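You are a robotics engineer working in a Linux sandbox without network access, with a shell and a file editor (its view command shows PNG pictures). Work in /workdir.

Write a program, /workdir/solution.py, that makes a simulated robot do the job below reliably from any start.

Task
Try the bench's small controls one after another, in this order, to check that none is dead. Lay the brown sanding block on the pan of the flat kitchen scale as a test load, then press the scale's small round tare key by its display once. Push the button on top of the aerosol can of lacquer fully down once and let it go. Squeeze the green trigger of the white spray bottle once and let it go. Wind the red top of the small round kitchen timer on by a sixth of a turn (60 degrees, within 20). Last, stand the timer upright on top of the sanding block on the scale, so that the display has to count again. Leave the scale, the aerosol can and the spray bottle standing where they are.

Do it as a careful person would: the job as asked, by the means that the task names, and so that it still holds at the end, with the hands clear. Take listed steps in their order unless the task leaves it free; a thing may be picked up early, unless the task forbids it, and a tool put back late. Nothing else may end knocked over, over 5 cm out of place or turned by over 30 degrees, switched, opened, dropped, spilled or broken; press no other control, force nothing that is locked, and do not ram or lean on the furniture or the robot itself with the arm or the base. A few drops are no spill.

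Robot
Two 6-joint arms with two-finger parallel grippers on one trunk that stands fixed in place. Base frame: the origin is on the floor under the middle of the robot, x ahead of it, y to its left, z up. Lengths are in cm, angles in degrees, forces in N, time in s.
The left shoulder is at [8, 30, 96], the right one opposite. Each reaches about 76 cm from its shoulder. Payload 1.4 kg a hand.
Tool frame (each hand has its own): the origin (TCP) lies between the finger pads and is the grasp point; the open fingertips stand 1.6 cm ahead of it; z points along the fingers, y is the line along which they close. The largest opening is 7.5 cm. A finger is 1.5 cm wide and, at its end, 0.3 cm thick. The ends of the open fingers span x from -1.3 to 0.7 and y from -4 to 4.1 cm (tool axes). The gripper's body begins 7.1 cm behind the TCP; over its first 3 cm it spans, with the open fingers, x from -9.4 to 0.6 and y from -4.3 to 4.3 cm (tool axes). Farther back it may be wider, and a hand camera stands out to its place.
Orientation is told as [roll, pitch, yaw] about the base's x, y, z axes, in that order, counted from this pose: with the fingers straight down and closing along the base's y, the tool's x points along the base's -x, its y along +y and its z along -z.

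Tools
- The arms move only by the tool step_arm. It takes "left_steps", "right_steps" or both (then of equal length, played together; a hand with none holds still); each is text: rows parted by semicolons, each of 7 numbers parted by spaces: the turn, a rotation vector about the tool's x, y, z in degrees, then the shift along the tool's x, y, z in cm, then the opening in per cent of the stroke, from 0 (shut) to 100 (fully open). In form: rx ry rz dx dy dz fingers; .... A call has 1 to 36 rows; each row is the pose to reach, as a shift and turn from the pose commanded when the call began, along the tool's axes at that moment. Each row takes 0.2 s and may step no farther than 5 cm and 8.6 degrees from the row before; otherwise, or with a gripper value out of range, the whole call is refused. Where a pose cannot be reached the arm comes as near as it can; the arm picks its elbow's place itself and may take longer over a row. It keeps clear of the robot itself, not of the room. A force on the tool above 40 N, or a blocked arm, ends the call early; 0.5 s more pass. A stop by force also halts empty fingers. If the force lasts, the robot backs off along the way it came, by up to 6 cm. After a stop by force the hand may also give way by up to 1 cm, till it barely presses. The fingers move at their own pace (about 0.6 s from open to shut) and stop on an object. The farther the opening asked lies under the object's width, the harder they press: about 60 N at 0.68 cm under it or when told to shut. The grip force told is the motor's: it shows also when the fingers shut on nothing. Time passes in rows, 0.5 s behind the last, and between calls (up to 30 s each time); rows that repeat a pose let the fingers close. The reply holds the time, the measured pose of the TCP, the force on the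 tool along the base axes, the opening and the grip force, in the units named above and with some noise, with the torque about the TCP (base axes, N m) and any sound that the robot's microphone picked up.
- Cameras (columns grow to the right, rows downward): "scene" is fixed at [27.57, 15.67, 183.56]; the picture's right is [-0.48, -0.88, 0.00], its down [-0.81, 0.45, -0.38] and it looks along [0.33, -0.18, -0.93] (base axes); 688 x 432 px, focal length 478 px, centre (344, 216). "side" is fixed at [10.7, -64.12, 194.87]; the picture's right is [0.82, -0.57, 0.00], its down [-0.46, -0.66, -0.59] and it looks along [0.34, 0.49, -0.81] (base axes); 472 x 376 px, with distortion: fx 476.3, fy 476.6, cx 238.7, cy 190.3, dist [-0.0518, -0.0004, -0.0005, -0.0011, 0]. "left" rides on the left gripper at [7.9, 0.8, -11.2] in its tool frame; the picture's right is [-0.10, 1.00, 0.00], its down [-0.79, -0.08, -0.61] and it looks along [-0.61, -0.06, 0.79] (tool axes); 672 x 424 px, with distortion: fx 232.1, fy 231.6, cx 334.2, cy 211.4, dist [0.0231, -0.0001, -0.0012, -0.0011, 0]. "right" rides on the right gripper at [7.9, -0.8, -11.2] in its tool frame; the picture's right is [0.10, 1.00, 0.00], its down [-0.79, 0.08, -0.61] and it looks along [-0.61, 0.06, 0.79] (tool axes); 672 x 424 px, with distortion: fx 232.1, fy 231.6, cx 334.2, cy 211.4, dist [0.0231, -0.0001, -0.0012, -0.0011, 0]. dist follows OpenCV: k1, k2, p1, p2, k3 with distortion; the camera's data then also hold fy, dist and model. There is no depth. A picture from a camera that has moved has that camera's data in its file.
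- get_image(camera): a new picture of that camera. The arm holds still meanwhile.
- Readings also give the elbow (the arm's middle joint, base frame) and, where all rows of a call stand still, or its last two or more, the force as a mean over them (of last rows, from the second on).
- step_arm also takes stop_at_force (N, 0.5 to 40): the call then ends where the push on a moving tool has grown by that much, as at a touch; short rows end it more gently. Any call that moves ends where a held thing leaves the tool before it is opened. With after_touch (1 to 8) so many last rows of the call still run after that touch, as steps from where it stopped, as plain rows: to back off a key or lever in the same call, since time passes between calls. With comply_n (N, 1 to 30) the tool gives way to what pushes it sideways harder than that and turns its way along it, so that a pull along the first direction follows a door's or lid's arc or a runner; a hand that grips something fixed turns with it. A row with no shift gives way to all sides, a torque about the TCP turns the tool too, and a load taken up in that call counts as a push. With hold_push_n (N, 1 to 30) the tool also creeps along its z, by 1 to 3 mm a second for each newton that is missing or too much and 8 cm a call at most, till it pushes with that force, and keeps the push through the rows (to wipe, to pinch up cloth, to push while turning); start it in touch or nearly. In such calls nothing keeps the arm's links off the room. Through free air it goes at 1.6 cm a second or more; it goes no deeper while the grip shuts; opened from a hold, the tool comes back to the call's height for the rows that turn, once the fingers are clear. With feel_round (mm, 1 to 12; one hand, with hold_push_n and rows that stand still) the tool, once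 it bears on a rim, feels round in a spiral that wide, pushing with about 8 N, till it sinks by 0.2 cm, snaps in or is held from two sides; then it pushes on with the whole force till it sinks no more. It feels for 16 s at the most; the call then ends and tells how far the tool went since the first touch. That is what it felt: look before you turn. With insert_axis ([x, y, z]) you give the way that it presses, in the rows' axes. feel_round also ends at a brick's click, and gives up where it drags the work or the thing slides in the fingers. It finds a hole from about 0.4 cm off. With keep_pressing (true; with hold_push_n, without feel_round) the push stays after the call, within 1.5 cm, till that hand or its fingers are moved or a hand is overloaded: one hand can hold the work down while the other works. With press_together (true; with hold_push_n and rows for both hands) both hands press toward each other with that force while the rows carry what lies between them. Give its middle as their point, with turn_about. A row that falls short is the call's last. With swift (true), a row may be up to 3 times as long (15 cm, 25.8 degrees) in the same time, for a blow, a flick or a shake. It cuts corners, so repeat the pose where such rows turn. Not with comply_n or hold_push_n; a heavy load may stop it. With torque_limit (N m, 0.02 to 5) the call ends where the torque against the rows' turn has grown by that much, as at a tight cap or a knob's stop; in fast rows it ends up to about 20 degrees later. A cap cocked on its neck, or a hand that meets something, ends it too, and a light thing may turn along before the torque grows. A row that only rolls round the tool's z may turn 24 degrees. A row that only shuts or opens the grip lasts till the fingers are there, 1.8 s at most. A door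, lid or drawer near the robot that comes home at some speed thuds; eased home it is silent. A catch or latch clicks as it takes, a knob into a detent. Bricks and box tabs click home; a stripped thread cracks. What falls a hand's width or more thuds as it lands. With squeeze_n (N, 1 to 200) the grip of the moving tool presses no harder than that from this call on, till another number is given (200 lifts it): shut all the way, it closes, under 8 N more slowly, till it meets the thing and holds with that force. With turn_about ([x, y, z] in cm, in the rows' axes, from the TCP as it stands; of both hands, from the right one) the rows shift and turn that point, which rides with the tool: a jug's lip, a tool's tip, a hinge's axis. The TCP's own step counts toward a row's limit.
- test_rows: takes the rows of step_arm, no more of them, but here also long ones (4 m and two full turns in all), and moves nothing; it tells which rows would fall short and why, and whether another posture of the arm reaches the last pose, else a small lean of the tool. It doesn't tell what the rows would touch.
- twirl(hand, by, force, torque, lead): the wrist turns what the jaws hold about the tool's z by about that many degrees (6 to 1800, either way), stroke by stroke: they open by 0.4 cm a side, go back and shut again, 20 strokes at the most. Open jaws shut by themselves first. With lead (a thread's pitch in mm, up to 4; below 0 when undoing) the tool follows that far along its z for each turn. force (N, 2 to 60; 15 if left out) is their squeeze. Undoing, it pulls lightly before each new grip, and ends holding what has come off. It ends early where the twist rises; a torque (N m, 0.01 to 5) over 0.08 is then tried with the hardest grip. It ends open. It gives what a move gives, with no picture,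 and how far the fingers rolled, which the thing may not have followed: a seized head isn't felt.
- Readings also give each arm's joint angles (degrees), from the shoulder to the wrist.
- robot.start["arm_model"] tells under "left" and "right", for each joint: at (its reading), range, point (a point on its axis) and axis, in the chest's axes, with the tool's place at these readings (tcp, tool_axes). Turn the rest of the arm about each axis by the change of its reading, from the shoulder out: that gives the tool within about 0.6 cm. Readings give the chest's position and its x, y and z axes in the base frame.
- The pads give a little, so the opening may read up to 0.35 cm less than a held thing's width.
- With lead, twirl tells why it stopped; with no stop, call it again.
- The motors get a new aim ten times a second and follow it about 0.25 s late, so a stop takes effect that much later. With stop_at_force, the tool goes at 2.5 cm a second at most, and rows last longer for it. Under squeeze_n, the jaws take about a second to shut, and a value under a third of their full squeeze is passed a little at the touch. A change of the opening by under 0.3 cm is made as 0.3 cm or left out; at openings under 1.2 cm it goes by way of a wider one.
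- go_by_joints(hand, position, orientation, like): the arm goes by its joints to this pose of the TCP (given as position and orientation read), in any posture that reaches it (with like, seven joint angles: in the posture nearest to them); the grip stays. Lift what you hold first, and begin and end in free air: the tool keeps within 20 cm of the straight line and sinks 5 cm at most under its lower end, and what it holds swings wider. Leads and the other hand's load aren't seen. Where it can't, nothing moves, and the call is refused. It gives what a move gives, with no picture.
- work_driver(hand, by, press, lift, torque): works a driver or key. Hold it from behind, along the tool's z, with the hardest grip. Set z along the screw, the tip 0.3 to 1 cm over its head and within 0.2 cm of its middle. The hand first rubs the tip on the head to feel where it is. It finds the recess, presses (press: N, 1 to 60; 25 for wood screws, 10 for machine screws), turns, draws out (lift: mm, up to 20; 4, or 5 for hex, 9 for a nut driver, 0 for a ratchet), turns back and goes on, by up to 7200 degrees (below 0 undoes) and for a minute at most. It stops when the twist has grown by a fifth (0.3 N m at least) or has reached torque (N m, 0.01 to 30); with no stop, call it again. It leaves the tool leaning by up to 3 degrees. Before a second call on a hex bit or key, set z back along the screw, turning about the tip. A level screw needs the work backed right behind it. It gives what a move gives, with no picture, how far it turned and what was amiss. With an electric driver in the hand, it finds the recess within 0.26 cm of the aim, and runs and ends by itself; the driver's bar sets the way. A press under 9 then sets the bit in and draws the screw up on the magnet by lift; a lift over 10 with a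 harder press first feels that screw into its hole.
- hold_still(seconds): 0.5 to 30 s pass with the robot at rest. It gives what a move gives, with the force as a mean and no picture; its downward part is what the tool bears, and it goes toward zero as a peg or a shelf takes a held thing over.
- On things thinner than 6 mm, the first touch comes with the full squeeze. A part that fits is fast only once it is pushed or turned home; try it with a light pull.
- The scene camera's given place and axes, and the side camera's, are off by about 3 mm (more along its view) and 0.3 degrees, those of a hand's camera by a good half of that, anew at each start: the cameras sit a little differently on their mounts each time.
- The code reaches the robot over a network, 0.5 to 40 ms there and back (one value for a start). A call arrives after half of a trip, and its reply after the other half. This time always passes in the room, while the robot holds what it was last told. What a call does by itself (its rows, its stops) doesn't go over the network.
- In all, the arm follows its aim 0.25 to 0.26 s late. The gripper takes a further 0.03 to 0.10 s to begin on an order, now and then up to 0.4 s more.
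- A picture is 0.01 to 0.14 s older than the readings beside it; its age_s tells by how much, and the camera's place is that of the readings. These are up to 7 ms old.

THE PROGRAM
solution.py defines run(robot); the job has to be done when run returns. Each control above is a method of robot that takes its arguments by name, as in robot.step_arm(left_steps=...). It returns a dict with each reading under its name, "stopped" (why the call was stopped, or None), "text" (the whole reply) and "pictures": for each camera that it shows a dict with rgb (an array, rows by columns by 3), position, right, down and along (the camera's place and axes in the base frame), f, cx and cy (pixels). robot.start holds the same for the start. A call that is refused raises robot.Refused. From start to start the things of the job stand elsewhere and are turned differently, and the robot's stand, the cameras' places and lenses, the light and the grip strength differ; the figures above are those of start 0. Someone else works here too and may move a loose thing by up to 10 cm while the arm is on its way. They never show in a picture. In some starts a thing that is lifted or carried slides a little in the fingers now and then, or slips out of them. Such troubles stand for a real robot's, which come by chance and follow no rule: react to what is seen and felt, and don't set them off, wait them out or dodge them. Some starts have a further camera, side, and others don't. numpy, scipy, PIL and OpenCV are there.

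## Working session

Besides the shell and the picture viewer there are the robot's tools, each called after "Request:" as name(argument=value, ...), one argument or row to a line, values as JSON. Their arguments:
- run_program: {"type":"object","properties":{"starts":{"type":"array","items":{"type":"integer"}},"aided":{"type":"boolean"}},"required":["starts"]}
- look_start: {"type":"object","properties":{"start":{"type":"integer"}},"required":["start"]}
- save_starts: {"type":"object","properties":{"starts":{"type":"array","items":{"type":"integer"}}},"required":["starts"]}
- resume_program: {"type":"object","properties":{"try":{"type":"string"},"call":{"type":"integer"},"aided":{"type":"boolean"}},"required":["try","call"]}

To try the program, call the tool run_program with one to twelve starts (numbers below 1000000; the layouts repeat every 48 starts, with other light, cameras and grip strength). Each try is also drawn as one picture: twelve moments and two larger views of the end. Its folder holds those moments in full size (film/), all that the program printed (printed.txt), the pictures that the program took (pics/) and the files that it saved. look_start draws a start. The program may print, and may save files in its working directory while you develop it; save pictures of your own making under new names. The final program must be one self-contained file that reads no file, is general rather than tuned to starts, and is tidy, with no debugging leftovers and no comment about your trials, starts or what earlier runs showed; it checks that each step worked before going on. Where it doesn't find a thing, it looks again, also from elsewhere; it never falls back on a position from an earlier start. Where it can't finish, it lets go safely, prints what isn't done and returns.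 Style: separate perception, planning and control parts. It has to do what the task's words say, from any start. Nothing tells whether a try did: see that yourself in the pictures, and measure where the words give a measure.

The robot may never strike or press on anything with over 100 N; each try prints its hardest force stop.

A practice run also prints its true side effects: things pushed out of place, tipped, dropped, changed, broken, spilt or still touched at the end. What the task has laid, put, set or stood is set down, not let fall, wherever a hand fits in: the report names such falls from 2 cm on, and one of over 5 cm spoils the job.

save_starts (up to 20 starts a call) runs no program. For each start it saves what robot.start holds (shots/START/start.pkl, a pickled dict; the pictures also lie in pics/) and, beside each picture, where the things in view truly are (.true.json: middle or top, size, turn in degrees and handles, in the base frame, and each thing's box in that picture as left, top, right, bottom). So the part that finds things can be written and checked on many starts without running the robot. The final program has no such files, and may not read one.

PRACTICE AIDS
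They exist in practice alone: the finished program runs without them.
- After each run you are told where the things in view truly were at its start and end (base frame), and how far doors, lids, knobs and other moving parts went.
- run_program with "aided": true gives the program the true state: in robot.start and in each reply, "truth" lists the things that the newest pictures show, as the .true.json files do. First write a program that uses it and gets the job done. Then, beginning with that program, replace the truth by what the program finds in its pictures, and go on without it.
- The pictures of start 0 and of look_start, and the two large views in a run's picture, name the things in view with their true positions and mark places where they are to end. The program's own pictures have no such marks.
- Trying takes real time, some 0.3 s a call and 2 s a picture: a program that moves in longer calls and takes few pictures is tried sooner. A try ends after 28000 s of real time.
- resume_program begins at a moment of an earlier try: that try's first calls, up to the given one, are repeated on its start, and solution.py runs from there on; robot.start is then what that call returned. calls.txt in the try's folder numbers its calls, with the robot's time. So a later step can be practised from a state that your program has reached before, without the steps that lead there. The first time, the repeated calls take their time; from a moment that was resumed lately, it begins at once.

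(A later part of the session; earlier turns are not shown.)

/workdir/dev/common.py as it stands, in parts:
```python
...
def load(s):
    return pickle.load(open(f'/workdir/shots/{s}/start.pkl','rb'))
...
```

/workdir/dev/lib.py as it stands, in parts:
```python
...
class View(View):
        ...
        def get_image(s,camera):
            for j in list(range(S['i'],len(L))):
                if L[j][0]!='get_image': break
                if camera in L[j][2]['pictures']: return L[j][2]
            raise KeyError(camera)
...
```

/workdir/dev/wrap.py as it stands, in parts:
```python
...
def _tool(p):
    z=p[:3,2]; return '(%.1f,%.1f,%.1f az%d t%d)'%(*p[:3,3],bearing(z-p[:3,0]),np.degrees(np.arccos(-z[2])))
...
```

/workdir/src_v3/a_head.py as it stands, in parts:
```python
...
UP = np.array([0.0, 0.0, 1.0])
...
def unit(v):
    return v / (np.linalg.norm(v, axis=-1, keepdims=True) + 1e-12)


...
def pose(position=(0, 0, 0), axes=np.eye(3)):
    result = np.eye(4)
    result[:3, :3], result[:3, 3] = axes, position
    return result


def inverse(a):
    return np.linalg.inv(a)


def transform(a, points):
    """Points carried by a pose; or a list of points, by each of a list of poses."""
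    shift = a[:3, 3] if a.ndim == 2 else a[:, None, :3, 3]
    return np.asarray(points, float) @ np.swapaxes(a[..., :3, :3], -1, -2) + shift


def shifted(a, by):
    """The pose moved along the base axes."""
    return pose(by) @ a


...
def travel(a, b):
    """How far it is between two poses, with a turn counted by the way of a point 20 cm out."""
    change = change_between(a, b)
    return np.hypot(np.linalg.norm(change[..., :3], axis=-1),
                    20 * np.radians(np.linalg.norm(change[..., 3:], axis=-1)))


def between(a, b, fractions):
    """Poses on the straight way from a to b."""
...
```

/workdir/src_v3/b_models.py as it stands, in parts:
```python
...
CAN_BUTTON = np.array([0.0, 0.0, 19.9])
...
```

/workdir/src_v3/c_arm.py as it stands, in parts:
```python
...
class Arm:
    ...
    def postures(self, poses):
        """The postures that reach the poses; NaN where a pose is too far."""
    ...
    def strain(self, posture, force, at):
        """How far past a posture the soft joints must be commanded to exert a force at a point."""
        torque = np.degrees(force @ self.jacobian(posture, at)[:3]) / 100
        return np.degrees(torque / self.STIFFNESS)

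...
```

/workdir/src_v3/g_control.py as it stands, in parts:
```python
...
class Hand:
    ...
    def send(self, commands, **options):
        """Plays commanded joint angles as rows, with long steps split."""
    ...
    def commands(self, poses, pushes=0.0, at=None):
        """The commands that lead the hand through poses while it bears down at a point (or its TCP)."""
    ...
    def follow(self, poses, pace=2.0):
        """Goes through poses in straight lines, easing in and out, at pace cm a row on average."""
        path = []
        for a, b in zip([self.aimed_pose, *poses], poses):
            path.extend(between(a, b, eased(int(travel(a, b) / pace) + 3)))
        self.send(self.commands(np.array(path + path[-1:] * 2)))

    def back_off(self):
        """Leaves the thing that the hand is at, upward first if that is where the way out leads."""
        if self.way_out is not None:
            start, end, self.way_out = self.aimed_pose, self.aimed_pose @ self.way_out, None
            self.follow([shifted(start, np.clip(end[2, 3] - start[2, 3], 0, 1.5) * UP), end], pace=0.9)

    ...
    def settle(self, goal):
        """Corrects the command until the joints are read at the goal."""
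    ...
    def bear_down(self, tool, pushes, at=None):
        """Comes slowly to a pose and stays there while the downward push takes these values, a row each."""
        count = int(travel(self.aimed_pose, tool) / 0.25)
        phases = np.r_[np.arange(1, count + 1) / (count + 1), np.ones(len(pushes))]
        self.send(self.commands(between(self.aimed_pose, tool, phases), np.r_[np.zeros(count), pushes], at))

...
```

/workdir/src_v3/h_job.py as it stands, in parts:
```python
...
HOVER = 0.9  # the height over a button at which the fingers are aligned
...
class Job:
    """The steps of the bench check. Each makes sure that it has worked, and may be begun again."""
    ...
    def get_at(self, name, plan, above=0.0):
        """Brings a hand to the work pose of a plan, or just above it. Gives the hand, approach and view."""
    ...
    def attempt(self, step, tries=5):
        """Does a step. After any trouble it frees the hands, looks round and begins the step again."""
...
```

```bash
cd /workdir; cat src/g_control.py src/h_job.py
```

```text
# =============================================================================
# Control
# =============================================================================

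def eased(count):
    """Fractions of a way, a row each, that begin and end slowly."""
    return (1 - np.cos(np.linspace(0, np.pi, count + 1)[1:])) / 2


class Hand:
    """Moves one soft arm and its gripper. Its command is the aim plus a lead that overcomes friction."""

    FRICTION = np.array([0.2, 0.7, 0.6, 0.45, 0.3, 0.3])  # the lead that a moving joint needs

    def __init__(self, robot, name, readings):
        self.robot, self.name, self.readings = robot, name, readings
        self.arm = Arm(robot.start, name)
        self.fingers, self.load, self.sounds = 100.0, None, []
        self.way_out = None  # while the hand is at a thing: the move, in its own frame, that takes it clear
        self.resync()

    @property
    def reading(self):
        return np.array(self.readings[f"{self.name}_joint angles"], float)[Arm.JOINTS]

    @property
    def posture(self):
        return self.reading + self.arm.offsets

    @property
    def pose(self):
        return self.arm.poses(self.posture)[0]

    @property
    def aimed_pose(self):
        return self.arm.poses(self.aim + self.arm.offsets)[0]

    @property
    def opening(self):
        return float(np.clip(self.readings[f"{self.name}_opening"], 0, STROKE))

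    def balls(self):
        centres, radii = self.arm.balls(self.posture, self.opening)
        return np.c_[centres[0], radii]

    def resync(self):
        """Makes the command the pose that is read, so that it is known again."""
        self.aim, self.command = self.reading, self.reading
        self.lead, self.strain = np.zeros(6), np.zeros(6)
        with contextlib.suppress(self.robot.Refused):
            self.readings.update(self.robot.go_by_joints(
                hand=self.name, position=self.readings[f"{self.name}_position"],
                orientation=self.readings[f"{self.name}_orientation"]))

    def send(self, commands, **options):
        """Plays commanded joint angles as rows, with long steps split."""
        rows = [self.command]
        for command in commands:
            change = change_between(*self.arm.poses([rows[-1], command]))
            count = 1 + int(max(np.linalg.norm(change[:3]) / 4.5, np.linalg.norm(change[3:]) / 7))
            rows.extend(np.linspace(rows[-1], command, count + 1)[1:])
        for chunk in np.array_split(np.array(rows[1:]), (len(rows) + 34) // 36):
            steps = inverse(self.arm.poses(self.command)) @ self.arm.poses(chunk)
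            table = np.c_[rotation_vector(steps), steps[:, :3, 3], np.full(len(steps), self.fingers)]
            text = ";".join(" ".join(f"{value:.3f}" for value in row) for row in table)
            try:
                reply = self.robot.step_arm(**{f"{self.name}_steps": text}, **options)
            except self.robot.Refused as refusal:
                reply = {"stopped": str(refusal)}
            self.readings.update(reply)
            self.command = chunk[-1]
            self.sounds.append(str(reply.get("heard", "")))
            trouble = reply["stopped"] or next((key for key in reply if "out of reach" in key), None)
            if trouble:
                self.resync()
                raise Failure(f"the {self.name} arm was stopped ({trouble})")

    def commands(self, poses, pushes=0.0, at=None):
        """The commands that lead the hand through poses while it bears down at a point (or its TCP)."""
        postures = self.arm.postures(poses)
        if np.isnan(postures).any():
            raise Failure("a pose on the way is out of reach")
        commands = []
        for tool, posture, push in zip(poses, postures, np.broadcast_to(pushes, len(poses))):
            aim = posture - self.arm.offsets
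            self.lead = np.clip(self.lead + 3 * (aim - self.aim), -self.FRICTION, self.FRICTION)
            self.aim = aim
            force = UP * ((WEIGHTS[self.load.name] if self.load else 0.0) - push)
            self.strain = self.arm.strain(posture, force, tool[:3, 3] if at is None else at)
            commands.append(aim + self.lead + self.strain)
        return commands

    def follow(self, poses, pace=2.0):
        """Goes through poses in straight lines, easing in and out, at pace cm a row on average."""
        path = []
        for a, b in zip([self.aimed_pose, *poses], poses):
            path.extend(between(a, b, eased(int(travel(a, b) / pace) + 3)))
        self.send(self.commands(np.array(path + path[-1:] * 2)))

    def back_off(self):
        """Leaves the thing that the hand is at, upward first if that is where the way out leads."""
        if self.way_out is not None:
            start, end, self.way_out = self.aimed_pose, self.aimed_pose @ self.way_out, None
            self.follow([shifted(start, np.clip(end[2, 3] - start[2, 3], 0, 1.5) * UP), end], pace=0.9)

    def miss(self, goal):
        """How far the hand is off a pose; its height and its turn matter less."""
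        return np.linalg.norm(change_between(self.pose, goal) * [1, 1, 0.5, 0.1, 0.1, 0.1])

    def settle(self, goal):
        """Corrects the command until the joints are read at the goal."""
        self.aim = self.arm.postures(goal)[0] - self.arm.offsets
        for _ in range(4):
            if self.miss(goal) < 0.2:
                break
            error = self.aim - self.reading
            way = np.sign(error)
            lead = way * np.clip((self.command - self.strain - self.reading) * way, 0.6 * self.FRICTION,
                                 2.5 * self.FRICTION)
            command = np.where(np.abs(error) > 0.06, self.aim + lead + self.strain, self.command)
            self.send(np.linspace(self.command, command, 3)[[1, 2, 2, 2]])
        self.lead = np.clip(self.command - self.strain - self.aim, -self.FRICTION, self.FRICTION)

    def bear_down(self, tool, pushes, at=None):
        """Comes slowly to a pose and stays there while the downward push takes these values, a row each."""
        count = int(travel(self.aimed_pose, tool) / 0.25)
        phases = np.r_[np.arange(1, count + 1) / (count + 1), np.ones(len(pushes))]
        self.send(self.commands(between(self.aimed_pose, tool, phases), np.r_[np.zeros(count), pushes], at))

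    def twist(self, axis, angle, push, lift):
        """Bears down or lifts, turns clockwise about an upright axis and eases off, all in one call."""
        rise, turn = np.linspace(0, 1, 5), eased(int(angle / 3.5) + 4)
        parts, efforts = np.r_[np.zeros(4), turn, np.ones(7)], np.r_[rise[1:], np.ones(len(turn)), rise[::-1], 0, 0]
        poses = [shifted(turned(self.aimed_pose, -angle * part * UP, axis), lift * effort * UP)
                 for part, effort in zip(parts, efforts)]
        self.send(self.commands(np.array(poses), push * efforts))

    def set_fingers(self, opening, squeeze=40):
        if self.fingers != 100 * opening / STROKE:
            self.fingers = 100 * opening / STROKE
            self.send([self.command] * 7, squeeze_n=squeeze)

    def is_holding(self):
        """Whether the shut fingers stand as far apart as the block and the timer are wide."""
        return self.fingers == 0 and 5.6 < self.opening < 6.7


# =============================================================================
# The job
# =============================================================================

HOVER = 0.9  # the height over a button at which the fingers are aligned
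KEY_PUSHES = [2, 4, 5, 5]
BUTTON_PUSHES = [4, 8, 12, 16, 19, 19, 19, 19, 19, 14, 9, 4, 2, 2, 2]  # eased off, or the arm counts as blocked
WINDING_PUSH = 12.0
DIAL_AIM, DIAL_ENOUGH, LONGEST_STROKE = 68.0, 58.0, 35.0  # a little past 60, as the timer runs down


class Job:
    """The steps of the bench check. Each makes sure that it has worked, and may be begun again."""

    def __init__(self, robot):
        self.readings = dict(robot.start)
        self.hands = {name: Hand(robot, name, self.readings) for name in HANDS}
        self.arms = {name: hand.arm for name, hand in self.hands.items()}
        self.eyes = Eyes(robot, self.hands)
        self.places = self.eyes.places
        self.dial = Dial()
        self.worked = set()  # the things whose control has clicked

    # ---- getting about ----

    def go(self, hand, goal):
        way = route(hand.arm, hand.aimed_pose, goal, hand.opening, self.places, hand.load)
        hand.follow(way, pace=1.2 if hand.load else 2.0)

    def park(self, *names):
        for name in names:
            if travel(self.hands[name].pose, PARKS[name]) > 4:
                self.go(self.hands[name], PARKS[name])

    def take_turn(self, name):
        """The hand that is to work next, after the other one has made room."""
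        self.park(*set(HANDS) - {name})
        return self.hands[name]

    def look_round(self):
        """Finds the things with the hands out of the way, and from over the bench if some stay hidden."""
        self.park(*HANDS)
        missing = self.eyes.survey([*self.eyes.fixed, *HANDS])
        for name, lookout in LOOKOUTS:
            if missing:
                self.go(self.take_turn(name), lookout)
                missing &= self.eyes.survey([*self.eyes.fixed, name])
        self.park(*HANDS)
        if missing:
            raise Failure(f"cannot find the {' and the '.join(sorted(missing))}")

    def reach(self, name, plan):
        """Brings a hand to the standoff of a planned approach to a thing, in sight of it."""
        for _ in range(3):
            approach = plan(self.arms, self.places)
            hand, planned_for = self.take_turn(approach.hand), self.places[name]
            self.go(hand, planned_for @ approach.standoff)
            hand.set_fingers(approach.opening)
            if self.eyes.look(hand, name) and travel(planned_for, self.places[name]) < 2.5:
                return hand, approach
        raise Failure(f"cannot get a clear sight of the {name}")

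    def close_in(self, hand, name, approach, above):
        """Goes from the standoff to the work pose. Gives the view from there, or None if the thing is amiss."""
        def goal():
            return shifted(self.places[name] @ approach.work, above * UP)

        hand.follow([self.places[name] @ approach.standoff], pace=0.7)
        hand.settle(self.places[name] @ approach.standoff)
        hand.way_out = inverse(approach.work) @ approach.standoff
        hand.follow([goal()], pace=0.7)
        for tolerance in (0.3, 0.38, 0.45):
            if travel(hand.pose, goal()) > 2.0:
                break
            hand.settle(goal())
            view = self.eyes.look(hand, name)
            if not view or hand.miss(goal()) < tolerance:
                return view
        return None

    def get_at(self, name, plan, above=0.0):
        """Brings a hand to the work pose of a plan, or just above it. Gives the hand, approach and view."""
        for _ in range(3):
            hand, approach = self.reach(name, plan)
            view = self.close_in(hand, name, approach, above)
            if view:
                return hand, approach, view
            hand.back_off()
        raise Failure(f"cannot get the fingers to the {name}")

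    # ---- carrying ----

    def is_seated(self, name, share=1.0):
        """Whether a thing stands upright on its seat, within a share of the leeway there."""
        base, point, leeway = SEATS[name]
        offset = transform(inverse(self.places[base]), self.places[name][:3, 3]) - point
        return np.all(np.abs(offset) < share * leeway)

    def check_seat(self, name):
        if not self.is_seated(name, 1.2):
            raise Failure(f"the {name} has not stayed on the {SEATS[name][0]}")

    def check_load(self, hand, name=None):
        """Looks at the load, and at the named thing. Gives whether that and the others are where they were."""
        seen = self.eyes.look(hand, name)
        if not hand.is_holding():
            raise Failure(f"the {hand.load.name} has slipped out")
        return seen is not None

    def pick(self, hand, name):
        hand.set_fingers(0)
        if not hand.is_holding():
            raise Failure(f"the fingers have missed the {name}")
        hand.load = Load(name, inverse(hand.pose) @ self.places.pop(name))
        hand.follow([shifted(hand.aimed_pose, CARRY_HEIGHT * UP)], pace=0.7)
        self.check_load(hand)
        if hand.load.slide > 0.9:
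            self.set_down(hand)
            raise Failure(f"the {name} needs a new grip")

    def put(self, hand, approach):
        """Carries the load over its goal (on a base, or on the bench), aligns it by sight and lowers it."""
        def tool(height):
            goal = self.places[approach.base] @ approach.goal if approach.base else approach.goal
            return shifted(plan_setting(hand.arm, self.places, hand.load, approach.work, goal), height * UP)

        for _ in range(5):
            self.go(hand, tool(CARRY_HEIGHT))
            hand.settle(tool(CARRY_HEIGHT))
            seen = self.check_load(hand, approach.base)
            if approach.base in SEATS:
                self.check_seat(approach.base)
            if seen and travel(hand.pose, tool(CARRY_HEIGHT)) < 1.2:
                hand.follow([tool(1.0), tool(-0.4)], pace=0.4)
                return
        raise Failure(f"cannot align the {hand.load.name}")

    def let_go(self, hand):
        """Opens the fingers and draws them back."""
        if hand.load:
            name, place, hand.load = hand.load.name, hand.pose @ hand.load.place, None
            self.eyes.put(name, standing(place[:3, 3], yaw_of(place)))
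        hand.set_fingers(STROKE)
        hand.back_off()

    def set_down(self, hand):
        """Lowers the load onto whatever is under it, and lets it go."""
        hull = transform(hand.pose @ hand.load.place, hull_of(hand.load.name))
        drop = np.min(hull[:, 2] - surface_under(hull, self.places))
        with contextlib.suppress(Failure):
            hand.follow([shifted(hand.pose, -(max(drop, 0) + 0.4) * UP)], pace=0.4)
        self.let_go(hand)

    def seat(self, name):
        """Sets a thing on its seat, unless it is there."""
        if self.is_seated(name):
            return
        for leg in range(4):
            hand, approach, _ = self.get_at(name, functools.partial(plan_carry, name=name))
            self.pick(hand, name)
            self.put(hand, approach)
            self.let_go(hand)
            if not self.eyes.look(hand, name):
                self.look_round()
            if self.is_seated(name, 1.0 if leg else 0.8):
                return
        raise Failure(f"the {name} will not stay on the {SEATS[name][0]}")

    # ---- the controls ----

    @contextlib.contextmanager
    def working(self, hand, name):
        """Notes a thing's click, even if the move is cut short, so that it is never worked twice."""
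        hand.sounds.clear()
        try:
            yield
        finally:
            if any("click" in sound for sound in hand.sounds):
                self.worked.add(name)
        if name not in self.worked:
            raise Failure(f"the control of the {name} does not click")

    def press(self, hand, name, approach, point, pushes):
        """Presses a button down once with the shut fingers."""
        place = self.places[name]
        with self.working(hand, name):
            hand.bear_down(place @ approach.work, pushes, transform(place, point))
            hand.back_off()

    def twist(self, hand, angle, push, lift=0.0):
        """Turns the timer's dial clockwise. Pushed down, its body stays; lifted, it turns along."""
        hand.set_fingers(0)
        if not hand.is_holding():
            raise Failure("the fingers have missed the dial")
        self.dial.is_known = False
        hand.twist(self.places["timer"][:3, 3], angle, push, lift)
        hand.set_fingers(STROKE)

    def read_dial(self, view):
        """Whether the dial is now known to be wound far enough."""
        if view:
            self.dial.read(view, self.places["timer"], self.readings["time_s"])
        return self.dial.is_known and self.dial.angle >= DIAL_ENOUGH

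    # ---- the steps ----

    def find_things(self):
        """The left hand begins low among the things, so it rises and is put away first."""
        self.eyes.survey([*self.eyes.fixed, *HANDS])
        left = self.hands["left"]
        if left.pose[2, 3] < BENCH_TOP + 12:
            left.follow([shifted(left.pose, 7 * UP)])
        self.park("left")
        self.eyes.survey([*self.eyes.fixed, "left"])
        self.look_round()

    def lay_block(self):
        self.seat("block")

    def press_tare(self):
        if "scale" not in self.worked:
            self.seat("block")
            hand, approach, _ = self.get_at("scale", plan_key, HOVER)
            self.check_seat("block")
            self.press(hand, "scale", approach, TARE_KEY, KEY_PUSHES)

    def push_can(self):
        if "can" not in self.worked:
            hand, approach, _ = self.get_at("can", plan_button, HOVER)
            self.press(hand, "can", approach, CAN_BUTTON, BUTTON_PUSHES)

    def squeeze_trigger(self):
        if "bottle" not in self.worked:
            hand = self.get_at("bottle", plan_trigger)[0]
            with self.working(hand, "bottle"):
                hand.set_fingers(0, squeeze=35)
                self.let_go(hand)

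    def wind_timer(self):
        """Winds stroke by stroke, reading the dial; while its pointer is hidden, turns the whole timer."""
        for _ in range(40):
            hand, approach, view = self.get_at("timer", plan_winding)
            wound = self.read_dial(view)
            if not wound:
                if self.dial.is_known:
                    self.twist(hand, min(approach.turn, LONGEST_STROKE, DIAL_AIM - self.dial.angle), WINDING_PUSH)
                else:
                    self.twist(hand, approach.turn, -WEIGHTS["timer"], lift=0.6)
                wound = self.read_dial(self.eyes.look(hand, "timer"))
            self.let_go(hand)
            if wound:
                return
        raise Failure("the dial does not turn")

    def stand_timer(self):
        if not self.is_seated("timer"):
            self.seat("block")
            self.seat("timer")
        self.look_round()
        self.check_seat("block")
        self.check_seat("timer")

    # ---- when a step goes wrong ----

    def free(self, hand):
        """Sets down what a hand still holds, and takes it away from the things."""
        if hand.load and hand.is_holding():
            with contextlib.suppress(Failure):
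                self.go(hand, shifted(plan_refuge(hand.arm, hand.pose, self.places, hand.load), CARRY_HEIGHT * UP))
            self.set_down(hand)
        if hand.load or hand.opening > 1:
            self.let_go(hand)
        hand.back_off()
        self.park(hand.name)

    def attempt(self, step, tries=5):
        """Does a step. After any trouble it frees the hands, looks round and begins the step again."""
        for tries_left in reversed(range(tries)):
            try:
                return step()
            except (Failure, ValueError) as trouble:
                for hand in self.hands.values():
                    with contextlib.suppress(Failure, ValueError):
                        self.free(hand)
                if not tries_left:
                    raise Failure(trouble) from trouble
                with contextlib.suppress(Failure, ValueError):
                    self.look_round()


def run(robot):
    job = Job(robot)
    steps = [("find the things", job.find_things),
             ("lay the block on the scale", job.lay_block),
             ("press the tare key", job.press_tare),
             ("push the can's button", job.push_can),
             ("squeeze the trigger", job.squeeze_trigger),
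             ("wind the timer", job.wind_timer),
             ("stand the timer on the block", job.stand_timer)]
    for index, (_, step) in enumerate(steps):
        try:
            job.attempt(step)
        except Failure as trouble:
            print(f"Stopped, as {trouble}. Not done: " + "; ".join(words for words, _ in steps[index:]) + ".")
            return
    print(f"All steps are done. The dial was read at {job.dial.angle:.0f} degrees.")
```

```bash
cd /workdir; cat dev/can3.py dev/can4.py dev/wrap.py dev/build.py dev/sum.py dev/noside.py
```

```text
def _send(s,commands,swift):
    rows=[s.command]; k=2.8 if swift else 1
    for c in commands:
        ch=change_between(*s.arm.poses([rows[-1],c])); n=1+int(max(np.linalg.norm(ch[:3])/4.5,np.linalg.norm(ch[3:])/7)/k)
        rows.extend(np.linspace(rows[-1],c,n+1)[1:])
    chunk=np.array(rows[1:]); steps=inverse(s.arm.poses(s.command))@s.arm.poses(chunk)
    table=np.c_[rotation_vector(steps),steps[:,:3,3],np.full(len(steps),s.fingers)]
    r=s.robot.step_arm(**{s.name+'_steps':';'.join(' '.join('%.3f'%v for v in row) for row in table)},**({'swift':True} if swift else {}))
    s.readings.update(r); s.command=chunk[-1]
    if r['stopped']: s.resync()
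    return str(r.get('heard','')).count('click'),r['stopped']
_PROF={
 'A':([4,8,12,16,19,19,19,19,19,14,9,4,2,2,2],0),
 'B':([1,2,2.5,2.5,2.5,8,12,16,19,19,19,19,19,14,9,4,2,2,2],0),
 'C':([1,2,2.5,2.5,2.5,11,19,19,19,19,19,19,10,1,1,1,1],1),
 'S':([2,4,5,6,7,8,9,10,11,12,14,16,19,19,19,14,9,4,2,2,2],0),
 'R':([1,2,2.5,2.5,2.5,8,12,16,19,19,19,16,13,11,10,9,8,7,6,5,4,2,2,2],0),
}
def _run(robot):
    job=Job(robot); job.attempt(job.find_things); res={k:{} for k in _PROF}
    for rep in range(_REPS):
        hand,ap,_=job.get_at('can',plan_button,HOVER); P=job.places['can']; W=P@ap.work; at=transform(P,CAN_BUTTON)
        for dz in _DZ:
            for name,(pushes,swift) in _PROF.items():
                tool=shifted(W,dz*UP); count=int(travel(hand.aimed_pose,tool)/.25)
                ph=np.r_[np.arange(1,count+1)/(count+1),np.ones(len(pushes))]
                n,stop=_send(hand,hand.commands(between(hand.aimed_pose,tool,ph),np.r_[np.zeros(count),pushes],at),swift)
                hand.sounds.clear(); hand.follow([shifted(W,(HOVER+dz)*UP)],pace=.7); m=''.join(hand.sounds).count('click')
                res[name].setdefault(dz,[]).append(str(n)+'+'*m+('!' if stop else ''))
        hand.back_off()
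    print(hand.name)
    for k,v in res.items(): print(k,{d:''.join(x) for d,x in v.items()})
_REPS=4; _DZ=(-.3,0,.3,.7)
_PROF={
 'A':([4,8,12,16,19,19,19,19,19,14,9,4,2,2,2],0),
 'B':([1,2,2.5,2.5,2.5,8,12,16,19,19,19,19,19,14,9,4,2,2,2],0),
 'C':([1,2,2.5,2.5,2.5,11,19,19,19,19,19,19,10,1,1,1,1],1),
 'S':([2,4,5,6,7,8,9,10,11,12,14,16,19,19,19,14,9,4,2,2,2],0),
}
_REPS=10; _DZ=(-.2,.1,.4)
import pickle, time, traceback
np.set_printoptions(precision=2,suppress=True,linewidth=220)
_run=run
def lean_of(a): return np.degrees(np.arccos(np.clip(a[2,2],-1,1)))
_LOG=[]; _OUT=open('out.txt','w'); _TRUTH={}; _T=[0]
def say(*a): print('%5.1f #%d'%(_T[0],len(_LOG)-1),*a,file=_OUT,flush=True)
class _Rec:
    def __init__(s,r): s.r=r; s.start=r.start; s.Refused=r.Refused; _LOG.append(('start',{},r.start)); s.note(r.start)
    def note(s,o):
        for t in o.get('truth',[]): _TRUTH[t['name']]=t
        _T[0]=o.get('time_s',_T[0])
    def __getattr__(s,n):
        def f(**k):
            try: o=getattr(s.r,n)(**k)
            except s.r.Refused as e: _LOG.append((n,k,None)); say('REFUSED',n,e); raise
            _LOG.append((n,k,o)); s.note(o)
            if o.get('stopped'): say('STOP',o['stopped'])
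            if o.get('heard'): say('HEARD',o['heard'])
            return o
        return f
def _trace(cls,name,fmt):
    f=getattr(cls,name)
    def g(*a,**k):
        r=f(*a,**k); x=fmt(r,*a,**k)
        if x: say(name,x)
        return r
    setattr(cls,name,g)
def _pl(n,p): return '%s(%.1f,%.1f,%.1f|%d%s)'%(n[:2],*p[:3,3],yaw_of(p),'' if lean_of(p)<1 else ' lean%d'%lean_of(p))
def _tool(p):
    z=p[:3,2]; return '(%.1f,%.1f,%.1f az%d t%d)'%(*p[:3,3],bearing(z-p[:3,0]),np.degrees(np.arccos(-z[2])))
def _tr():
    out=[]
    for k,n in(('sanding block','bl'),('kitchen timer','ti')):
        t=_TRUTH.get(k)
        if t: out.append('%s%s|%d,%d'%(n,t['centre'],t['yaw'],t['tilt']))
    return ' '.join(out+[str(_TRUTH[k]['now']) for k in('dial','kitchen scale tare button','lacquer spray button','spray bottle trigger') if k in _TRUTH])
_offs={}
def _view(r,s,c):
    o=s.occluders(); t=' '.join('%s%.2f'%(n[:2],C.support()) for n,p in o.items() for C in[Contour(r,n,p,o)] if C.in_sight>.6)
    if c in HANDS:
        h=s.hands[c]; d=change_between(h.arm.poses(h.reading+_offs.get(c,0))[0],h.pose); _offs[c]=h.arm.offsets
        t+=' d=%s'%d.round(1)
        if h.load: t+=' load '+_pl(h.load.name,h.pose@h.load.place)
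    return c+' '+t
_trace(Eyes,'view',_view)
_trace(Eyes,'search',lambda r,s,n,v:'%s %s'%(n,_pl(n,s.places[n]) if r else 'NOT FOUND'))
_trace(Eyes,'survey',lambda r,s,*a:' '.join(_pl(n,p) for n,p in s.places.items()))
_trace(Eyes,'look',lambda r,s,h,n,*a:'%s %s  T %s'%('ok' if r else 'NO',_pl(n,s.places[n]) if n else '',_tr()))
_trace(Hand,'follow',lambda r,s,p,*a,**k:'%s %d %s lag %s'%(s.name[0],len(p),_tool(p[-1]),change_between(p[-1],s.pose).round(1)))
_trace(Hand,'settle',lambda r,s,p,*a,**k:'%s'%change_between(p,s.pose))
_trace(Hand,'bear_down',lambda r,s,p,*a,**k:'%s F %s T %s'%(change_between(p,s.pose),s.readings[s.name+'_ft_force'],_tr()))
_trace(Hand,'twist',lambda r,s,p,*a,**k:'%s %s T %s'%(a,change_between(s.aimed_pose,s.pose),_tr()))
_trace(Hand,'set_fingers',lambda r,s,*a,**k:'%s %.2f T %s'%(a,s.opening,_tr()))
import sys
_fr=Job.free
def _free(s,h):
    e=sys.exc_info()[1]
    if h.name=='left' and e: say('TROUBLE',repr(e) if isinstance(e,Failure) else traceback.format_exc(),_tr())
    return _fr(s,h)
Job.free=_free
_dr=dial_reading
def dial_reading(*a):
    r=_dr(*a); say('dial',r,_tr()); return r
for _n in('lay_block','press_tare','push_can','squeeze_trigger','wind_timer','stand_timer'): _trace(Job,_n,lambda r,s:'========== DONE')
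def run(robot):
    try: _run(_Rec(robot))
    except Exception: say(traceback.format_exc()); print(traceback.format_exc()[-400:])
    finally:
        say('cpu',time.process_time()); pickle.dump(_LOG,open('log.pkl','wb'))
import copy
_STATES=[]; _ev=Eyes.view
def _view2(s,c,*a,**k):
    _STATES.append(dict(i=len(_LOG),camera=c,caller=sys._getframe(1).f_code.co_name,wanted=sys._getframe(1).f_locals.get('name'),places=dict(s.places),mounts=s.mounts,truth=dict(_TRUTH),
        hands={n:dict(offsets=h.arm.offsets,shift=h.arm.shift,doubt=h.arm.doubt.copy(),load=h.load and (h.load.name,h.load.place),readings={k:v for k,v in h.readings.items() if k.startswith(n)}) for n,h in s.hands.items()}))
    return _ev(s,c,*a,**k)
Eyes.view=_view2
_run2=run
def run(robot):
    try: _run2(robot)
    finally: pickle.dump(_STATES,open('states.pkl','wb'))
import sys,glob
def source(parts='abcdefgh'):
    return ''.join(open(f).read() for f in sorted(glob.glob('/workdir/src/[a-z]_*.py')) if f.split('/')[-1][0] in parts)
if __name__=='__main__':
    s=source(sys.argv[1] if len(sys.argv)>1 else 'abcdefgh')
    for f in sys.argv[2:]: s+='\n\n'+open(f).read()
    open('/workdir/solution.py','w').write(s); print(len(s.splitlines()),'lines')
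import sys,glob,re
for r in sys.argv[1:]:
  for d in sorted(glob.glob('/workdir/runs/%03d_start*'%int(r))):
    L=open(d+'/out.txt').read().splitlines(); out=[]
    for l in L:
        w=l.split()
        if len(w)<3: out.append(l[:150]); continue
        k=w[2]
        if 'DONE' in l: out.append('<%s %s>'%(k[:9],w[0].split('.')[0]))
        elif k=='HEARD': out.append('%s(%s)'%(' '.join(w[3:]),w[1]))
        elif k=='PEAK': out.append('PEAK'+' '.join(w[3:]))
        elif k in('STOP','REFUSED','TROUBLE'): out.append('\n   !! '+l[:170]+'\n   ')
        elif k=='look' and w[3]=='NO': out.append('NO:%s%s'%(w[4][:2],w[1]))
        elif k=='search' and float(w[0])>5: out.append('s:%s'%(w[3][:2]+('?' if 'NOT' in l else '')))
        elif k=='dial': out.append('d%s'%('-' if w[3]=='None' else w[3].split('.')[0]+('/'+w[-4].split('.')[0] if len(w)>5 else '')))
        elif not w[1].startswith('#'): out.append('\n'+l[:150])
    print(d.split('/')[-1],' '.join(out))
_run3=run
def run(robot):
    class R:
        start=dict(robot.start,pictures={k:v for k,v in robot.start['pictures'].items() if k!='side'})
        def __getattr__(s,n): return getattr(robot,n)
    _run3(R())
```

```bash
cd /workdir; cat > dev/can5.py <<'E'
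_B=[1,2,2.5,2.5,2.5,8,12,16,19,19,19,19,19,14,9,4,2,2,2]
def _can():
    t=_TRUTH.get('lacquer spray') or next(v for k,v in _TRUTH.items() if 'lacquer' in k and 'button' not in k)
    return np.array(t['centre'][:2]),t['tilt']
def _run(robot):
    global FINGER_EDGE
    job=Job(robot); job.attempt(job.find_things)
    for dy in _DY:
        for ez in _EZ:
            FINGER_EDGE=np.array([.85,0,ez])
            hand,ap,_=job.get_at('can',plan_button,HOVER); P=job.places['can']; W=P@ap.work
            c0,_=_can(); err=(inverse(W[:3,:3])@np.r_[P[:2,3]-c0,0])[1:]
            W=W@pose((0,dy,0)); at=transform(P,CAN_BUTTON)
            hand.follow([shifted(W,HOVER*UP)],pace=.7); hand.settle(shifted(W,HOVER*UP))
            hand.sounds.clear()
            try: hand.bear_down(W,_B,at); stop=''
            except Failure as e: stop=str(e)[:60]
            d=(inverse(W)@hand.pose)[:3,3]
            hand.back_off(); n=''.join(hand.sounds).count('click')
            robot.get_image(camera='scene'); c1,tilt=_can()
            print('%s dy%+.1f ez%.1f err%s n%d d%s moved%s tilt%s %s'%(hand.name[0],dy,ez,err.round(1),n,d.round(1),(inverse(W[:3,:3])@np.r_[c1-c0,0])[1:].round(1),tilt,stop))
            if tilt>20: return
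_DY=(0,.4,-.4,.7,-.7,1.0,-1.0); _EZ=(-2.2,-.5)
E
python3 dev/build.py abcdefgh dev/wrap.py dev/can5.py; python3 - <<'E'
import json,glob
f=sorted(glob.glob('/workdir/shots/0/*scene*.true.json'))+sorted(glob.glob('/workdir/shots/0/pics/*scene*.true.json'))
d=json.load(open(f[0])); 
for t in (d if isinstance(d,list) else d['things']): print(t['name'])
E
```

```text
1827 lines
sanding block
kitchen scale pan
kitchen scale tare button
lacquer spray button
spray bottle trigger
dial
kitchen timer
rubber stamp
spray bottle
kitchen scale
middle table drawer
lacquer spray can
right table drawer
```

Request:
run_program(
  starts=[74,73,61],
  aided=true,
)

```text
start 74: the program ran to its end; ended at 319 s after 175 calls; force stops 0; side effects: none; picture: runs/040_start74/film.png
truly, at the start (base frame, cm): sanding block middle [55.4, 19.1, 81.5], turned 168.0 degrees; kitchen scale pan top [61.8, 5.0, 81.8], turned -90.0 degrees; kitchen scale tare button middle [51.4, -0.5, 81.9], slid to -0.0 (shut 0.0, open 0.2); lacquer spray button middle [70.0, -13.0, 99.2], slid to -0.0 (shut 0.0, open 0.3); spray bottle trigger middle [55.0, -24.9, 102.5], turned to -0.0 degrees (shut 0.0, open 20.0); dial middle [62.5, 37.8, 84.8], turned to 0.0 degrees (shut 0.0, open 355.0); kitchen timer middle [62.5, 37.8, 81.7], turned -147.0 degrees; rubber stamp middle [53.0, 30.0, 83.9], turned -90.0 degrees; spray bottle middle [55.0, -21.3, 93.5], turned 90.0 degrees; kitchen scale middle [60.0, 5.0, 80.9], turned -90.0 degrees; lacquer spray can middle [70.0, -13.0, 89.0], turned -90.0 degrees; middle table drawer middle [66.1, 55.0, 70.1], slid to 0.0 (shut 0.0, open 32.0); right table drawer middle [66.1, 4.5, 70.1], slid to 0.0 (shut 0.0, open 32.0)
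truly, at the end (base frame, cm): sanding block middle [55.4, 19.1, 81.5], turned 168.0 degrees; kitchen scale pan top [61.8, 5.0, 81.8], turned -90.0 degrees; kitchen scale tare button middle [51.4, -0.5, 81.9], slid to -0.0 (shut 0.0, open 0.2); lacquer spray button middle [70.0, -13.0, 99.2], slid to -0.0 (shut 0.0, open 0.3); spray bottle trigger middle [55.0, -24.9, 102.5], turned to -0.0 degrees (shut 0.0, open 20.0); dial middle [62.5, 37.8, 84.8], turned to 0.0 degrees (shut 0.0, open 355.0); kitchen timer middle [62.5, 37.8, 81.7], turned -147.0 degrees; lacquer spray can middle [70.0, -13.0, 89.0], turned -90.0 degrees; spray bottle middle [55.0, -21.3, 93.5], turned 90.0 degrees; kitchen scale middle [60.0, 5.0, 80.9], turned -90.0 degrees; rubber stamp middle [53.0, 30.0, 83.9], turned -90.0 degrees; right table drawer middle [66.1, 4.5, 70.1], slid to 0.0 (shut 0.0, open 32.0); black plaque middle [105.0, -9.9, 82.7], turned -92.0 degrees
truly, parts that move: kitchen scale tare button slides from 0 (shut) to 2 (open) mm: -0 at the start, -0 to -0 on the way, -0 at the end; lacquer spray button slides from 0 (shut) to 3 (open) mm: -0 at the start, -0 to -0 on the way, -0 at the end; spray bottle trigger turns from 0 (shut) to 20 (open) degrees: -0 at the start, -0 to -0 on the way, -0 at the end; dial turns from 0 (shut) to 355 (open) degrees: 0 at the start, 0 to 0 on the way, 0 at the end; middle table drawer slides from 0 (shut) to 320 (open) mm: 0 at the start, 0 to 0 on the way, 0 at the end; right table drawer slides from 0 (shut) to 320 (open) mm: 0 at the start, 0 to 0 on the way, 0 at the end
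r dy+0.0 ez-2.2 err[-0.3  0.2] n1 d[ 0.5 -0.1 -0. ] moved[0. 0.] tilt0 
r dy+0.0 ez-0.5 err[-0.2  0. ] n1 d[ 0.6 -0.1 -0. ] moved[0. 0.] tilt0 
r dy+0.4 ez-2.2 err[-0.3 -0. ] n1 d[ 0.4 -0.1 -0.2] moved[0. 0.] tilt0 
r dy+0.4 ez-0.5 err[-0.3 -0.1] n1 d[ 0.3 -0.  -0. ] moved[0. 0.] tilt0 
r dy-0.4 ez-2.2 err[-0.3 -0.2] n1 d[ 0.4 -0.  -0. ] moved[0. 0.] tilt0 
r dy-0.4 ez-0.5 err[-0.3 -0.3] n1 d[0.5 0.  0. ] moved[0. 0.] tilt0 
r dy+0.7 ez-2.2 err[-0.2 -0.4] n1 d[ 0.4 -0.  -0.1] moved[0. 0.] tilt0 
r dy+0.7 ez-0.5 err[-0.2 -0.3] n1 d[ 0.5 -0.1 -0.1] moved[0. 0.] tilt0 
r dy-0.7 ez-2.2 err[-0.3 -0.3] n1 d[ 0.3 -0.  -0. ] moved[0. 0.] tilt0 
r dy-0.7 ez-0.5 err[-0.2 -0.4] n1 d[ 0.6 -0.1  0. ] moved[0. 0.] tilt0 
r dy+1.0 ez-2.2 err[-0.3 -0.3] n1 d[ 0.3 -0.  -0.1] moved[0. 0.] tilt0 
r dy+1.0 ez-0.5 err[-0.3 -0.4] n1 d[ 0.3 -0.  -0.1] moved[0. 0.] tilt0 
r dy-1.0 ez-2.2 err[-0.3 -0.4] n1 d[ 0.4 -0.   0. ] moved[0. 0.] tilt0 
r dy-1.0 ez-0.5 err[-0.3 -0.4] n1 d[ 0.5  0.  -0.1] moved[0. 0.] tilt0

start 73: the program ran to its end; ended at 302 s after 160 calls; force stops 0; side effects: none; picture: runs/040_start73/film.png
truly, at the start (base frame, cm): sanding block middle [53.1, 20.3, 81.5], turned 18.0 degrees; kitchen scale pan top [56.8, 5.0, 81.8], turned -90.0 degrees; kitchen scale tare button middle [46.4, -0.5, 81.9], slid to -0.0 (shut 0.0, open 0.2); lacquer spray button middle [65.0, -13.0, 99.2], slid to -0.0 (shut 0.0, open 0.3); spray bottle trigger middle [50.0, -24.9, 102.5], turned to -0.0 degrees (shut 0.0, open 20.0); dial middle [57.3, 32.3, 84.8], turned to 0.0 degrees (shut 0.0, open 355.0); kitchen timer middle [57.3, 32.3, 81.7], turned 19.0 degrees; rubber stamp middle [48.0, 30.0, 83.9], turned -90.0 degrees; spray bottle middle [50.0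, -21.3, 93.5], turned 90.0 degrees; kitchen scale middle [55.0, 5.0, 80.9], turned -90.0 degrees; middle table drawer middle [61.1, 55.0, 70.1], slid to 0.0 (shut 0.0, open 32.0); right table drawer middle [61.1, 4.5, 70.1], slid to 0.0 (shut 0.0, open 32.0); lacquer spray can middle [65.0, -13.0, 89.0], turned -90.0 degrees
truly, at the end (base frame, cm): sanding block middle [53.1, 20.3, 81.5], turned 18.0 degrees; kitchen scale pan top [56.8, 5.0, 81.8], turned -90.0 degrees; kitchen scale tare button middle [46.4, -0.5, 81.9], slid to -0.0 (shut 0.0, open 0.2); lacquer spray button middle [65.0, -13.0, 99.2], slid to -0.0 (shut 0.0, open 0.3); spray bottle trigger middle [50.0, -24.9, 102.5], turned to -0.0 degrees (shut 0.0, open 20.0); dial middle [57.3, 32.3, 84.8], turned to 0.0 degrees (shut 0.0, open 355.0); kitchen timer middle [57.3, 32.3, 81.7], turned 19.0 degrees; lacquer spray can middle [65.0, -13.0, 89.0], turned -90.0 degrees; spray bottle middle [50.0, -21.3, 93.5], turned 90.0 degrees; kitchen scale middle [55.0, 5.0, 80.9], turned -90.0 degrees; rubber stamp middle [48.0, 30.0, 83.9], turned -90.0 degrees; right table drawer middle [61.1, 4.5, 70.1], slid to 0.0 (shut 0.0, open 32.0); black plaque middle [100.0, -9.9, 82.7], turned -92.0 degrees
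truly, parts that move: kitchen scale tare button slides from 0 (shut) to 2 (open) mm: -0 at the start, -0 to -0 on the way, -0 at the end; lacquer spray button slides from 0 (shut) to 3 (open) mm: -0 at the start, -0 to -0 on the way, -0 at the end; spray bottle trigger turns from 0 (shut) to 20 (open) degrees: -0 at the start, -0 to -0 on the way, -0 at the end; dial turns from 0 (shut) to 355 (open) degrees: 0 at the start, 0 to 0 on the way, 0 at the end; middle table drawer slides from 0 (shut) to 320 (open) mm: 0 at the start, 0 to 0 on the way, 0 at the end; right table drawer slides from 0 (shut) to 320 (open) mm: 0 at the start, 0 to 0 on the way, 0 at the end
r dy+0.0 ez-2.2 err[-0.3 -0.1] n1 d[ 0.3 -0.   0. ] moved[0. 0.] tilt0 
r dy+0.0 ez-0.5 err[-0.3 -0.1] n1 d[ 0.4 -0.  -0.1] moved[0. 0.] tilt0 
r dy+0.4 ez-2.2 err[-0.3 -0.1] n1 d[0.4 0.1 0. ] moved[0. 0.] tilt0 
r dy+0.4 ez-0.5 err[-0.3 -0.1] n1 d[ 0.4 -0.  -0. ] moved[0. 0.] tilt0 
r dy-0.4 ez-2.2 err[-0.3 -0.1] n1 d[ 0.3 -0.2  0.1] moved[0. 0.] tilt0 
r dy-0.4 ez-0.5 err[-0.2 -0.1] n1 d[ 0.4 -0.   0.1] moved[0. 0.] tilt0 
r dy+0.7 ez-2.2 err[-0.2 -0.2] n1 d[ 0.3  0.1 -0. ] moved[0. 0.] tilt0 
r dy+0.7 ez-0.5 err[-0.3 -0.1] n1 d[ 0.4  0.  -0. ] moved[0. 0.] tilt0 
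r dy-0.7 ez-2.2 err[-0.3 -0.2] n1 d[0.4 0.1 0.1] moved[0. 0.] tilt0 
r dy-0.7 ez-0.5 err[-0.3 -0.2] n1 d[0.5 0.  0.1] moved[0. 0.] tilt0 
r dy+1.0 ez-2.2 err[-0.2 -0.3] n1 d[ 0.4  0.  -0. ] moved[0. 0.] tilt0 
r dy+1.0 ez-0.5 err[-0.2 -0.2] n1 d[ 0.5 -0.  -0. ] moved[0. 0.] tilt0 
r dy-1.0 ez-2.2 err[-0.2 -0.3] n1 d[0.3 0.  0.1] moved[0. 0.] tilt0 
r dy-1.0 ez-0.5 err[-0.2 -0.2] n1 d[ 0.4 -0.1  0.1] moved[0. 0.] tilt0

start 61: the program ran to its end; ended at 291 s after 156 calls; force stops 0; side effects: none; picture: runs/040_start61/film.png
truly, at the start (base frame, cm): sanding block middle [45.8, 10.2, 81.5], turned -172.0 degrees; kitchen scale pan top [51.8, -5.0, 81.8], turned -90.0 degrees; kitchen scale tare button middle [41.4, -10.5, 81.9], slid to -0.0 (shut 0.0, open 0.2); lacquer spray button middle [60.0, -23.0, 99.2], slid to -0.0 (shut 0.0, open 0.3); spray bottle trigger middle [45.0, -34.9, 102.5], turned to -0.0 degrees (shut 0.0, open 20.0); dial middle [58.4, 26.0, 84.8], turned to 0.0 degrees (shut 0.0, open 355.0); kitchen timer middle [58.4, 26.0, 81.7], turned -75.0 degrees; rubber stamp middle [43.0, 20.0, 83.9], turned -90.0 degrees; spray bottle middle [45.0, -31.3, 93.5], turned 90.0 degrees; middle table drawer middle [56.1, 45.0, 70.1], slid to 0.0 (shut 0.0, open 32.0); kitchen scale middle [50.0, -5.0, 80.9], turned -90.0 degrees; lacquer spray can middle [60.0, -23.0, 89.0], turned -90.0 degrees; right table drawer middle [56.1, -5.5, 70.1], slid to 0.0 (shut 0.0, open 32.0); paint can key middle [65.0, 54.8, 80.3], turned -78.0 degrees
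truly, at the end (base frame, cm): sanding block middle [45.8, 10.2, 81.5], turned -172.0 degrees; kitchen scale pan top [51.8, -5.0, 81.8], turned -90.0 degrees; kitchen scale tare button middle [41.4, -10.5, 81.9], slid to -0.0 (shut 0.0, open 0.2); lacquer spray button middle [60.0, -23.0, 99.2], slid to -0.0 (shut 0.0, open 0.3); spray bottle trigger middle [45.0, -34.9, 102.5], turned to -0.0 degrees (shut 0.0, open 20.0); dial middle [58.4, 26.0, 84.8], turned to 0.0 degrees (shut 0.0, open 355.0); kitchen timer middle [58.4, 26.0, 81.7], turned -75.0 degrees; lacquer spray can middle [60.0, -23.0, 89.0], turned -90.0 degrees; spray bottle middle [45.0, -31.3, 93.5], turned 90.0 degrees; kitchen scale middle [50.0, -5.0, 80.9], turned -90.0 degrees; rubber stamp middle [43.0, 20.0, 83.9], turned -90.0 degrees; right table drawer middle [56.1, -5.5, 70.1], slid to 0.0 (shut 0.0, open 32.0); black plaque middle [95.0, -19.9, 82.7], turned -92.0 degrees
truly, parts that move: kitchen scale tare button slides from 0 (shut) to 2 (open) mm: -0 at the start, -0 to -0 on the way, -0 at the end; lacquer spray button slides from 0 (shut) to 3 (open) mm: -0 at the start, -0 to -0 on the way, -0 at the end; spray bottle trigger turns from 0 (shut) to 20 (open) degrees: -0 at the start, -0 to -0 on the way, -0 at the end; dial turns from 0 (shut) to 355 (open) degrees: 0 at the start, 0 to 0 on the way, 0 at the end; middle table drawer slides from 0 (shut) to 320 (open) mm: 0 at the start, 0 to 0 on the way, 0 at the end; right table drawer slides from 0 (shut) to 320 (open) mm: 0 at the start, 0 to 0 on the way, 0 at the end
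r dy+0.0 ez-2.2 err[-0.1 -0.1] n1 d[ 0.3  0.1 -0. ] moved[0. 0.] tilt0 
r dy+0.0 ez-0.5 err[-0.1 -0.2] n1 d[ 0.4 -0.1  0. ] moved[0. 0.] tilt0 
r dy+0.4 ez-2.2 err[-0.2 -0.2] n1 d[ 0.4 -0.1 -0.1] moved[0. 0.] tilt0 
r dy+0.4 ez-0.5 err[-0.1 -0.1] n1 d[ 0.5 -0.  -0.1] moved[0. 0.] tilt0 
r dy-0.4 ez-2.2 err[-0.1 -0.2] n1 d[ 0.4 -0.  -0. ] moved[0. 0.] tilt0 
r dy-0.4 ez-0.5 err[-0.1 -0.1] n1 d[ 0.4 -0.2  0. ] moved[0. 0.] tilt0 
r dy+0.7 ez-2.2 err[-0.2 -0.2] n1 d[ 0.4  0.  -0.1] moved[0. 0.] tilt0 
r dy+0.7 ez-0.5 err[-0.1 -0.1] n1 d[ 0.5 -0.  -0. ] moved[0. 0.] tilt0 
r dy-0.7 ez-2.2 err[-0.2 -0.2] n1 d[ 0.4 -0.1  0.1] moved[0. 0.] tilt0 
r dy-0.7 ez-0.5 err[-0.2 -0.1] n1 d[ 0.5 -0.  -0.1] moved[0. 0.] tilt0 
r dy+1.0 ez-2.2 err[-0.1 -0.2] n1 d[ 0.3 -0.1 -0. ] moved[0. 0.] tilt0 
r dy+1.0 ez-0.5 err[-0.1 -0.1] n1 d[ 0.5 -0.1 -0. ] moved[0. 0.] tilt0 
r dy-1.0 ez-2.2 err[-0.1 -0.2] n1 d[ 0.3  0.1 -0. ] moved[0. 0.] tilt0 
r dy-1.0 ez-0.5 err[-0.2 -0.1] n1 d[ 0.5 -0.1  0. ] moved[0. 0.] tilt0
```

```bash
cd /workdir; cat dev/can.py dev/can2.py; grep -n "follow" runs/040_start74/out.txt | sed -n 5,12p; grep -n "follow" runs/040_start73/out.txt | sed -n 5,8p
```

```text
_bd=Hand.bear_down
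def _bd2(s,tool,pushes,at=None):
    if max(pushes)<15: return _bd(s,tool,pushes,at)
    k=max(i for i,p in enumerate(pushes) if p==max(pushes))+1
    try: _bd(s,tool,pushes[:k],at)
    finally: say('PEAK',s.readings[s.name+'_ft_force'],_TRUTH['lacquer spray button']['now'],change_between(s.arm.poses(s.command+s.arm.offsets)[0],s.pose))
    _bd(s,tool,pushes[k:],at)
Hand.bear_down=_bd2
_bd=Hand.bear_down
def _bd2(s,tool,pushes,at=None):
    if max(pushes)<15: return _bd(s,tool,pushes,at)
    k=max(i for i,p in enumerate(pushes) if p==max(pushes))+1
    q=s.arm.postures(tool)[0]
    X=max(f for f in np.arange(2,19.1,.25) if np.linalg.norm(s.arm.poses(q+s.arm.strain(q,-UP*f,at))[0,:3,3]-tool[:3,3])<8.3)
    try: _bd(s,tool,list(pushes[:k])+[(19+X)/2,X,X],at)
    finally: print('PEAK',s.name,X,s.readings[s.name+'_ft_force'],_TRUTH['lacquer spray button']['now'],change_between(s.arm.poses(s.command+s.arm.offsets)[0],s.pose))
    _bd(s,tool,[X/2,2,2,2],at)
Hand.bear_down=_bd2
def _run(robot):
    job=Job(robot); job.attempt(job.find_things); job.attempt(job.push_can)
35: 42.7 #20 follow r 1 (67.7,-12.2,102.9 az-25 t87) lag [ 0.1  0.1 -0.8 -0.4  1.   0.1]
37: 48.2 #23 follow r 1 (72.2,-14.3,101.5 az-25 t87) lag [-0.  -0.1  0.2  0.3 -0.  -0.1]
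41: 49.9 #25 follow r 1 (72.1,-14.3,101.5 az-24 t87) lag [ 0.1 -0.1 -0.3 -0.   0.2  0. ]
45: 58.9 #27 follow r 2 (67.5,-12.2,102.9 az-24 t87) lag [-0.  -0.  -0.6  0.1  0.   0.1]
46: 60.7 #29 follow r 1 (65.8,-11.8,103.0 az-19 t87) lag [-0.1 -0.1 -0.5 -0.4  0.5  0.1]
50: 62.4 #31 follow r 1 (65.9,-11.7,103.0 az-19 t87) lag [-0.1 -0.1 -0.4 -0.2  0.3  0.1]
52: 66.6 #33 follow r 1 (70.6,-13.4,101.6 az-19 t87) lag [-0.   0.1  0.1  0.  -0.   0.3]
59: 69.7 #37 follow r 1 (70.5,-13.4,101.6 az-18 t87) lag [-0.   0.1 -0.4 -0.2  0.2 -0. ]
35: 43.1 #20 follow r 1 (62.4,-12.0,102.9 az-26 t87) lag [-0.   0.1  0.  -0.1  0.  -0.1]
37: 46.0 #21 follow r 1 (66.9,-14.2,101.5 az-26 t87) lag [-0.   0.1  0.1  0.1 -0.3 -0.2]
41: 47.6 #23 follow r 1 (66.8,-14.2,101.5 az-26 t87) lag [-0.1  0.  -0.6 -0.3  0.7  0.2]
45: 59.3 #27 follow r 2 (62.3,-12.0,102.9 az-26 t86) lag [ 0.   0.  -0.4 -0.4  0.3  0.2]
```

```bash
cd /workdir; cat > dev/can6.py <<'E'
_B=np.array([1,2,2.5,2.5,2.5,8,12,16,19,19,19,19,19,14,9,4,2,2,2])
def _can():
    t=_TRUTH['lacquer spray can']
    return np.array(t['centre'][:2]),t['tilt']
def _run(robot):
    global FINGER_EDGE
    FINGER_EDGE=np.array([.85,0,_EZ])
    job=Job(robot); job.attempt(job.find_things); out=[]
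    for mag in _MAG:
        hand,ap,_=job.get_at('can',plan_button,HOVER); P=job.places['can']; W=P@ap.work; at=transform(P,CAN_BUTTON)
        for nm,way in(('z-',-W[:3,2]),('z+',W[:3,2]),('y-',-W[:3,1]),('y+',W[:3,1])):
            way=unit(way*[1,1,0]); c0,_=_can()
            count=int(travel(hand.aimed_pose,W)/.25); ph=np.r_[np.arange(1,count+1)/(count+1),np.ones(len(_B))]; pushes=np.r_[np.zeros(count),_B]
            cm=hand.commands(between(hand.aimed_pose,W,ph),pushes,at); q=hand.arm.postures(W)[0]
            cm=[c+hand.arm.strain(q,way*mag*max(p-2.5,0)/16.5,at) for c,p in zip(cm,pushes)]
            hand.sounds.clear()
            try: hand.send(cm); stop=''
            except Failure as e: stop='!'
            hand.follow([shifted(W,HOVER*UP)],pace=.7); n=''.join(hand.sounds).count('click')
            robot.get_image(camera='scene'); c1,tilt=_can(); mv=np.linalg.norm(c1-c0)
            out.append('%s%g:%d%s%s'%(nm,mag,n,stop,' MOVED%.1f t%d'%(mv,tilt) if mv>.15 or tilt else ''))
            if tilt>20 or mv>1: print(hand.name,_tool(W),' '.join(out)); return
        hand.back_off()
    print(hand.name,_tool(W),' '.join(out))
_MAG=(1.5,2.5,3.5,4.5,6); _EZ=-2.2
E
python3 dev/build.py abcdefgh dev/wrap.py dev/can6.py
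```

```text
1829 lines
```

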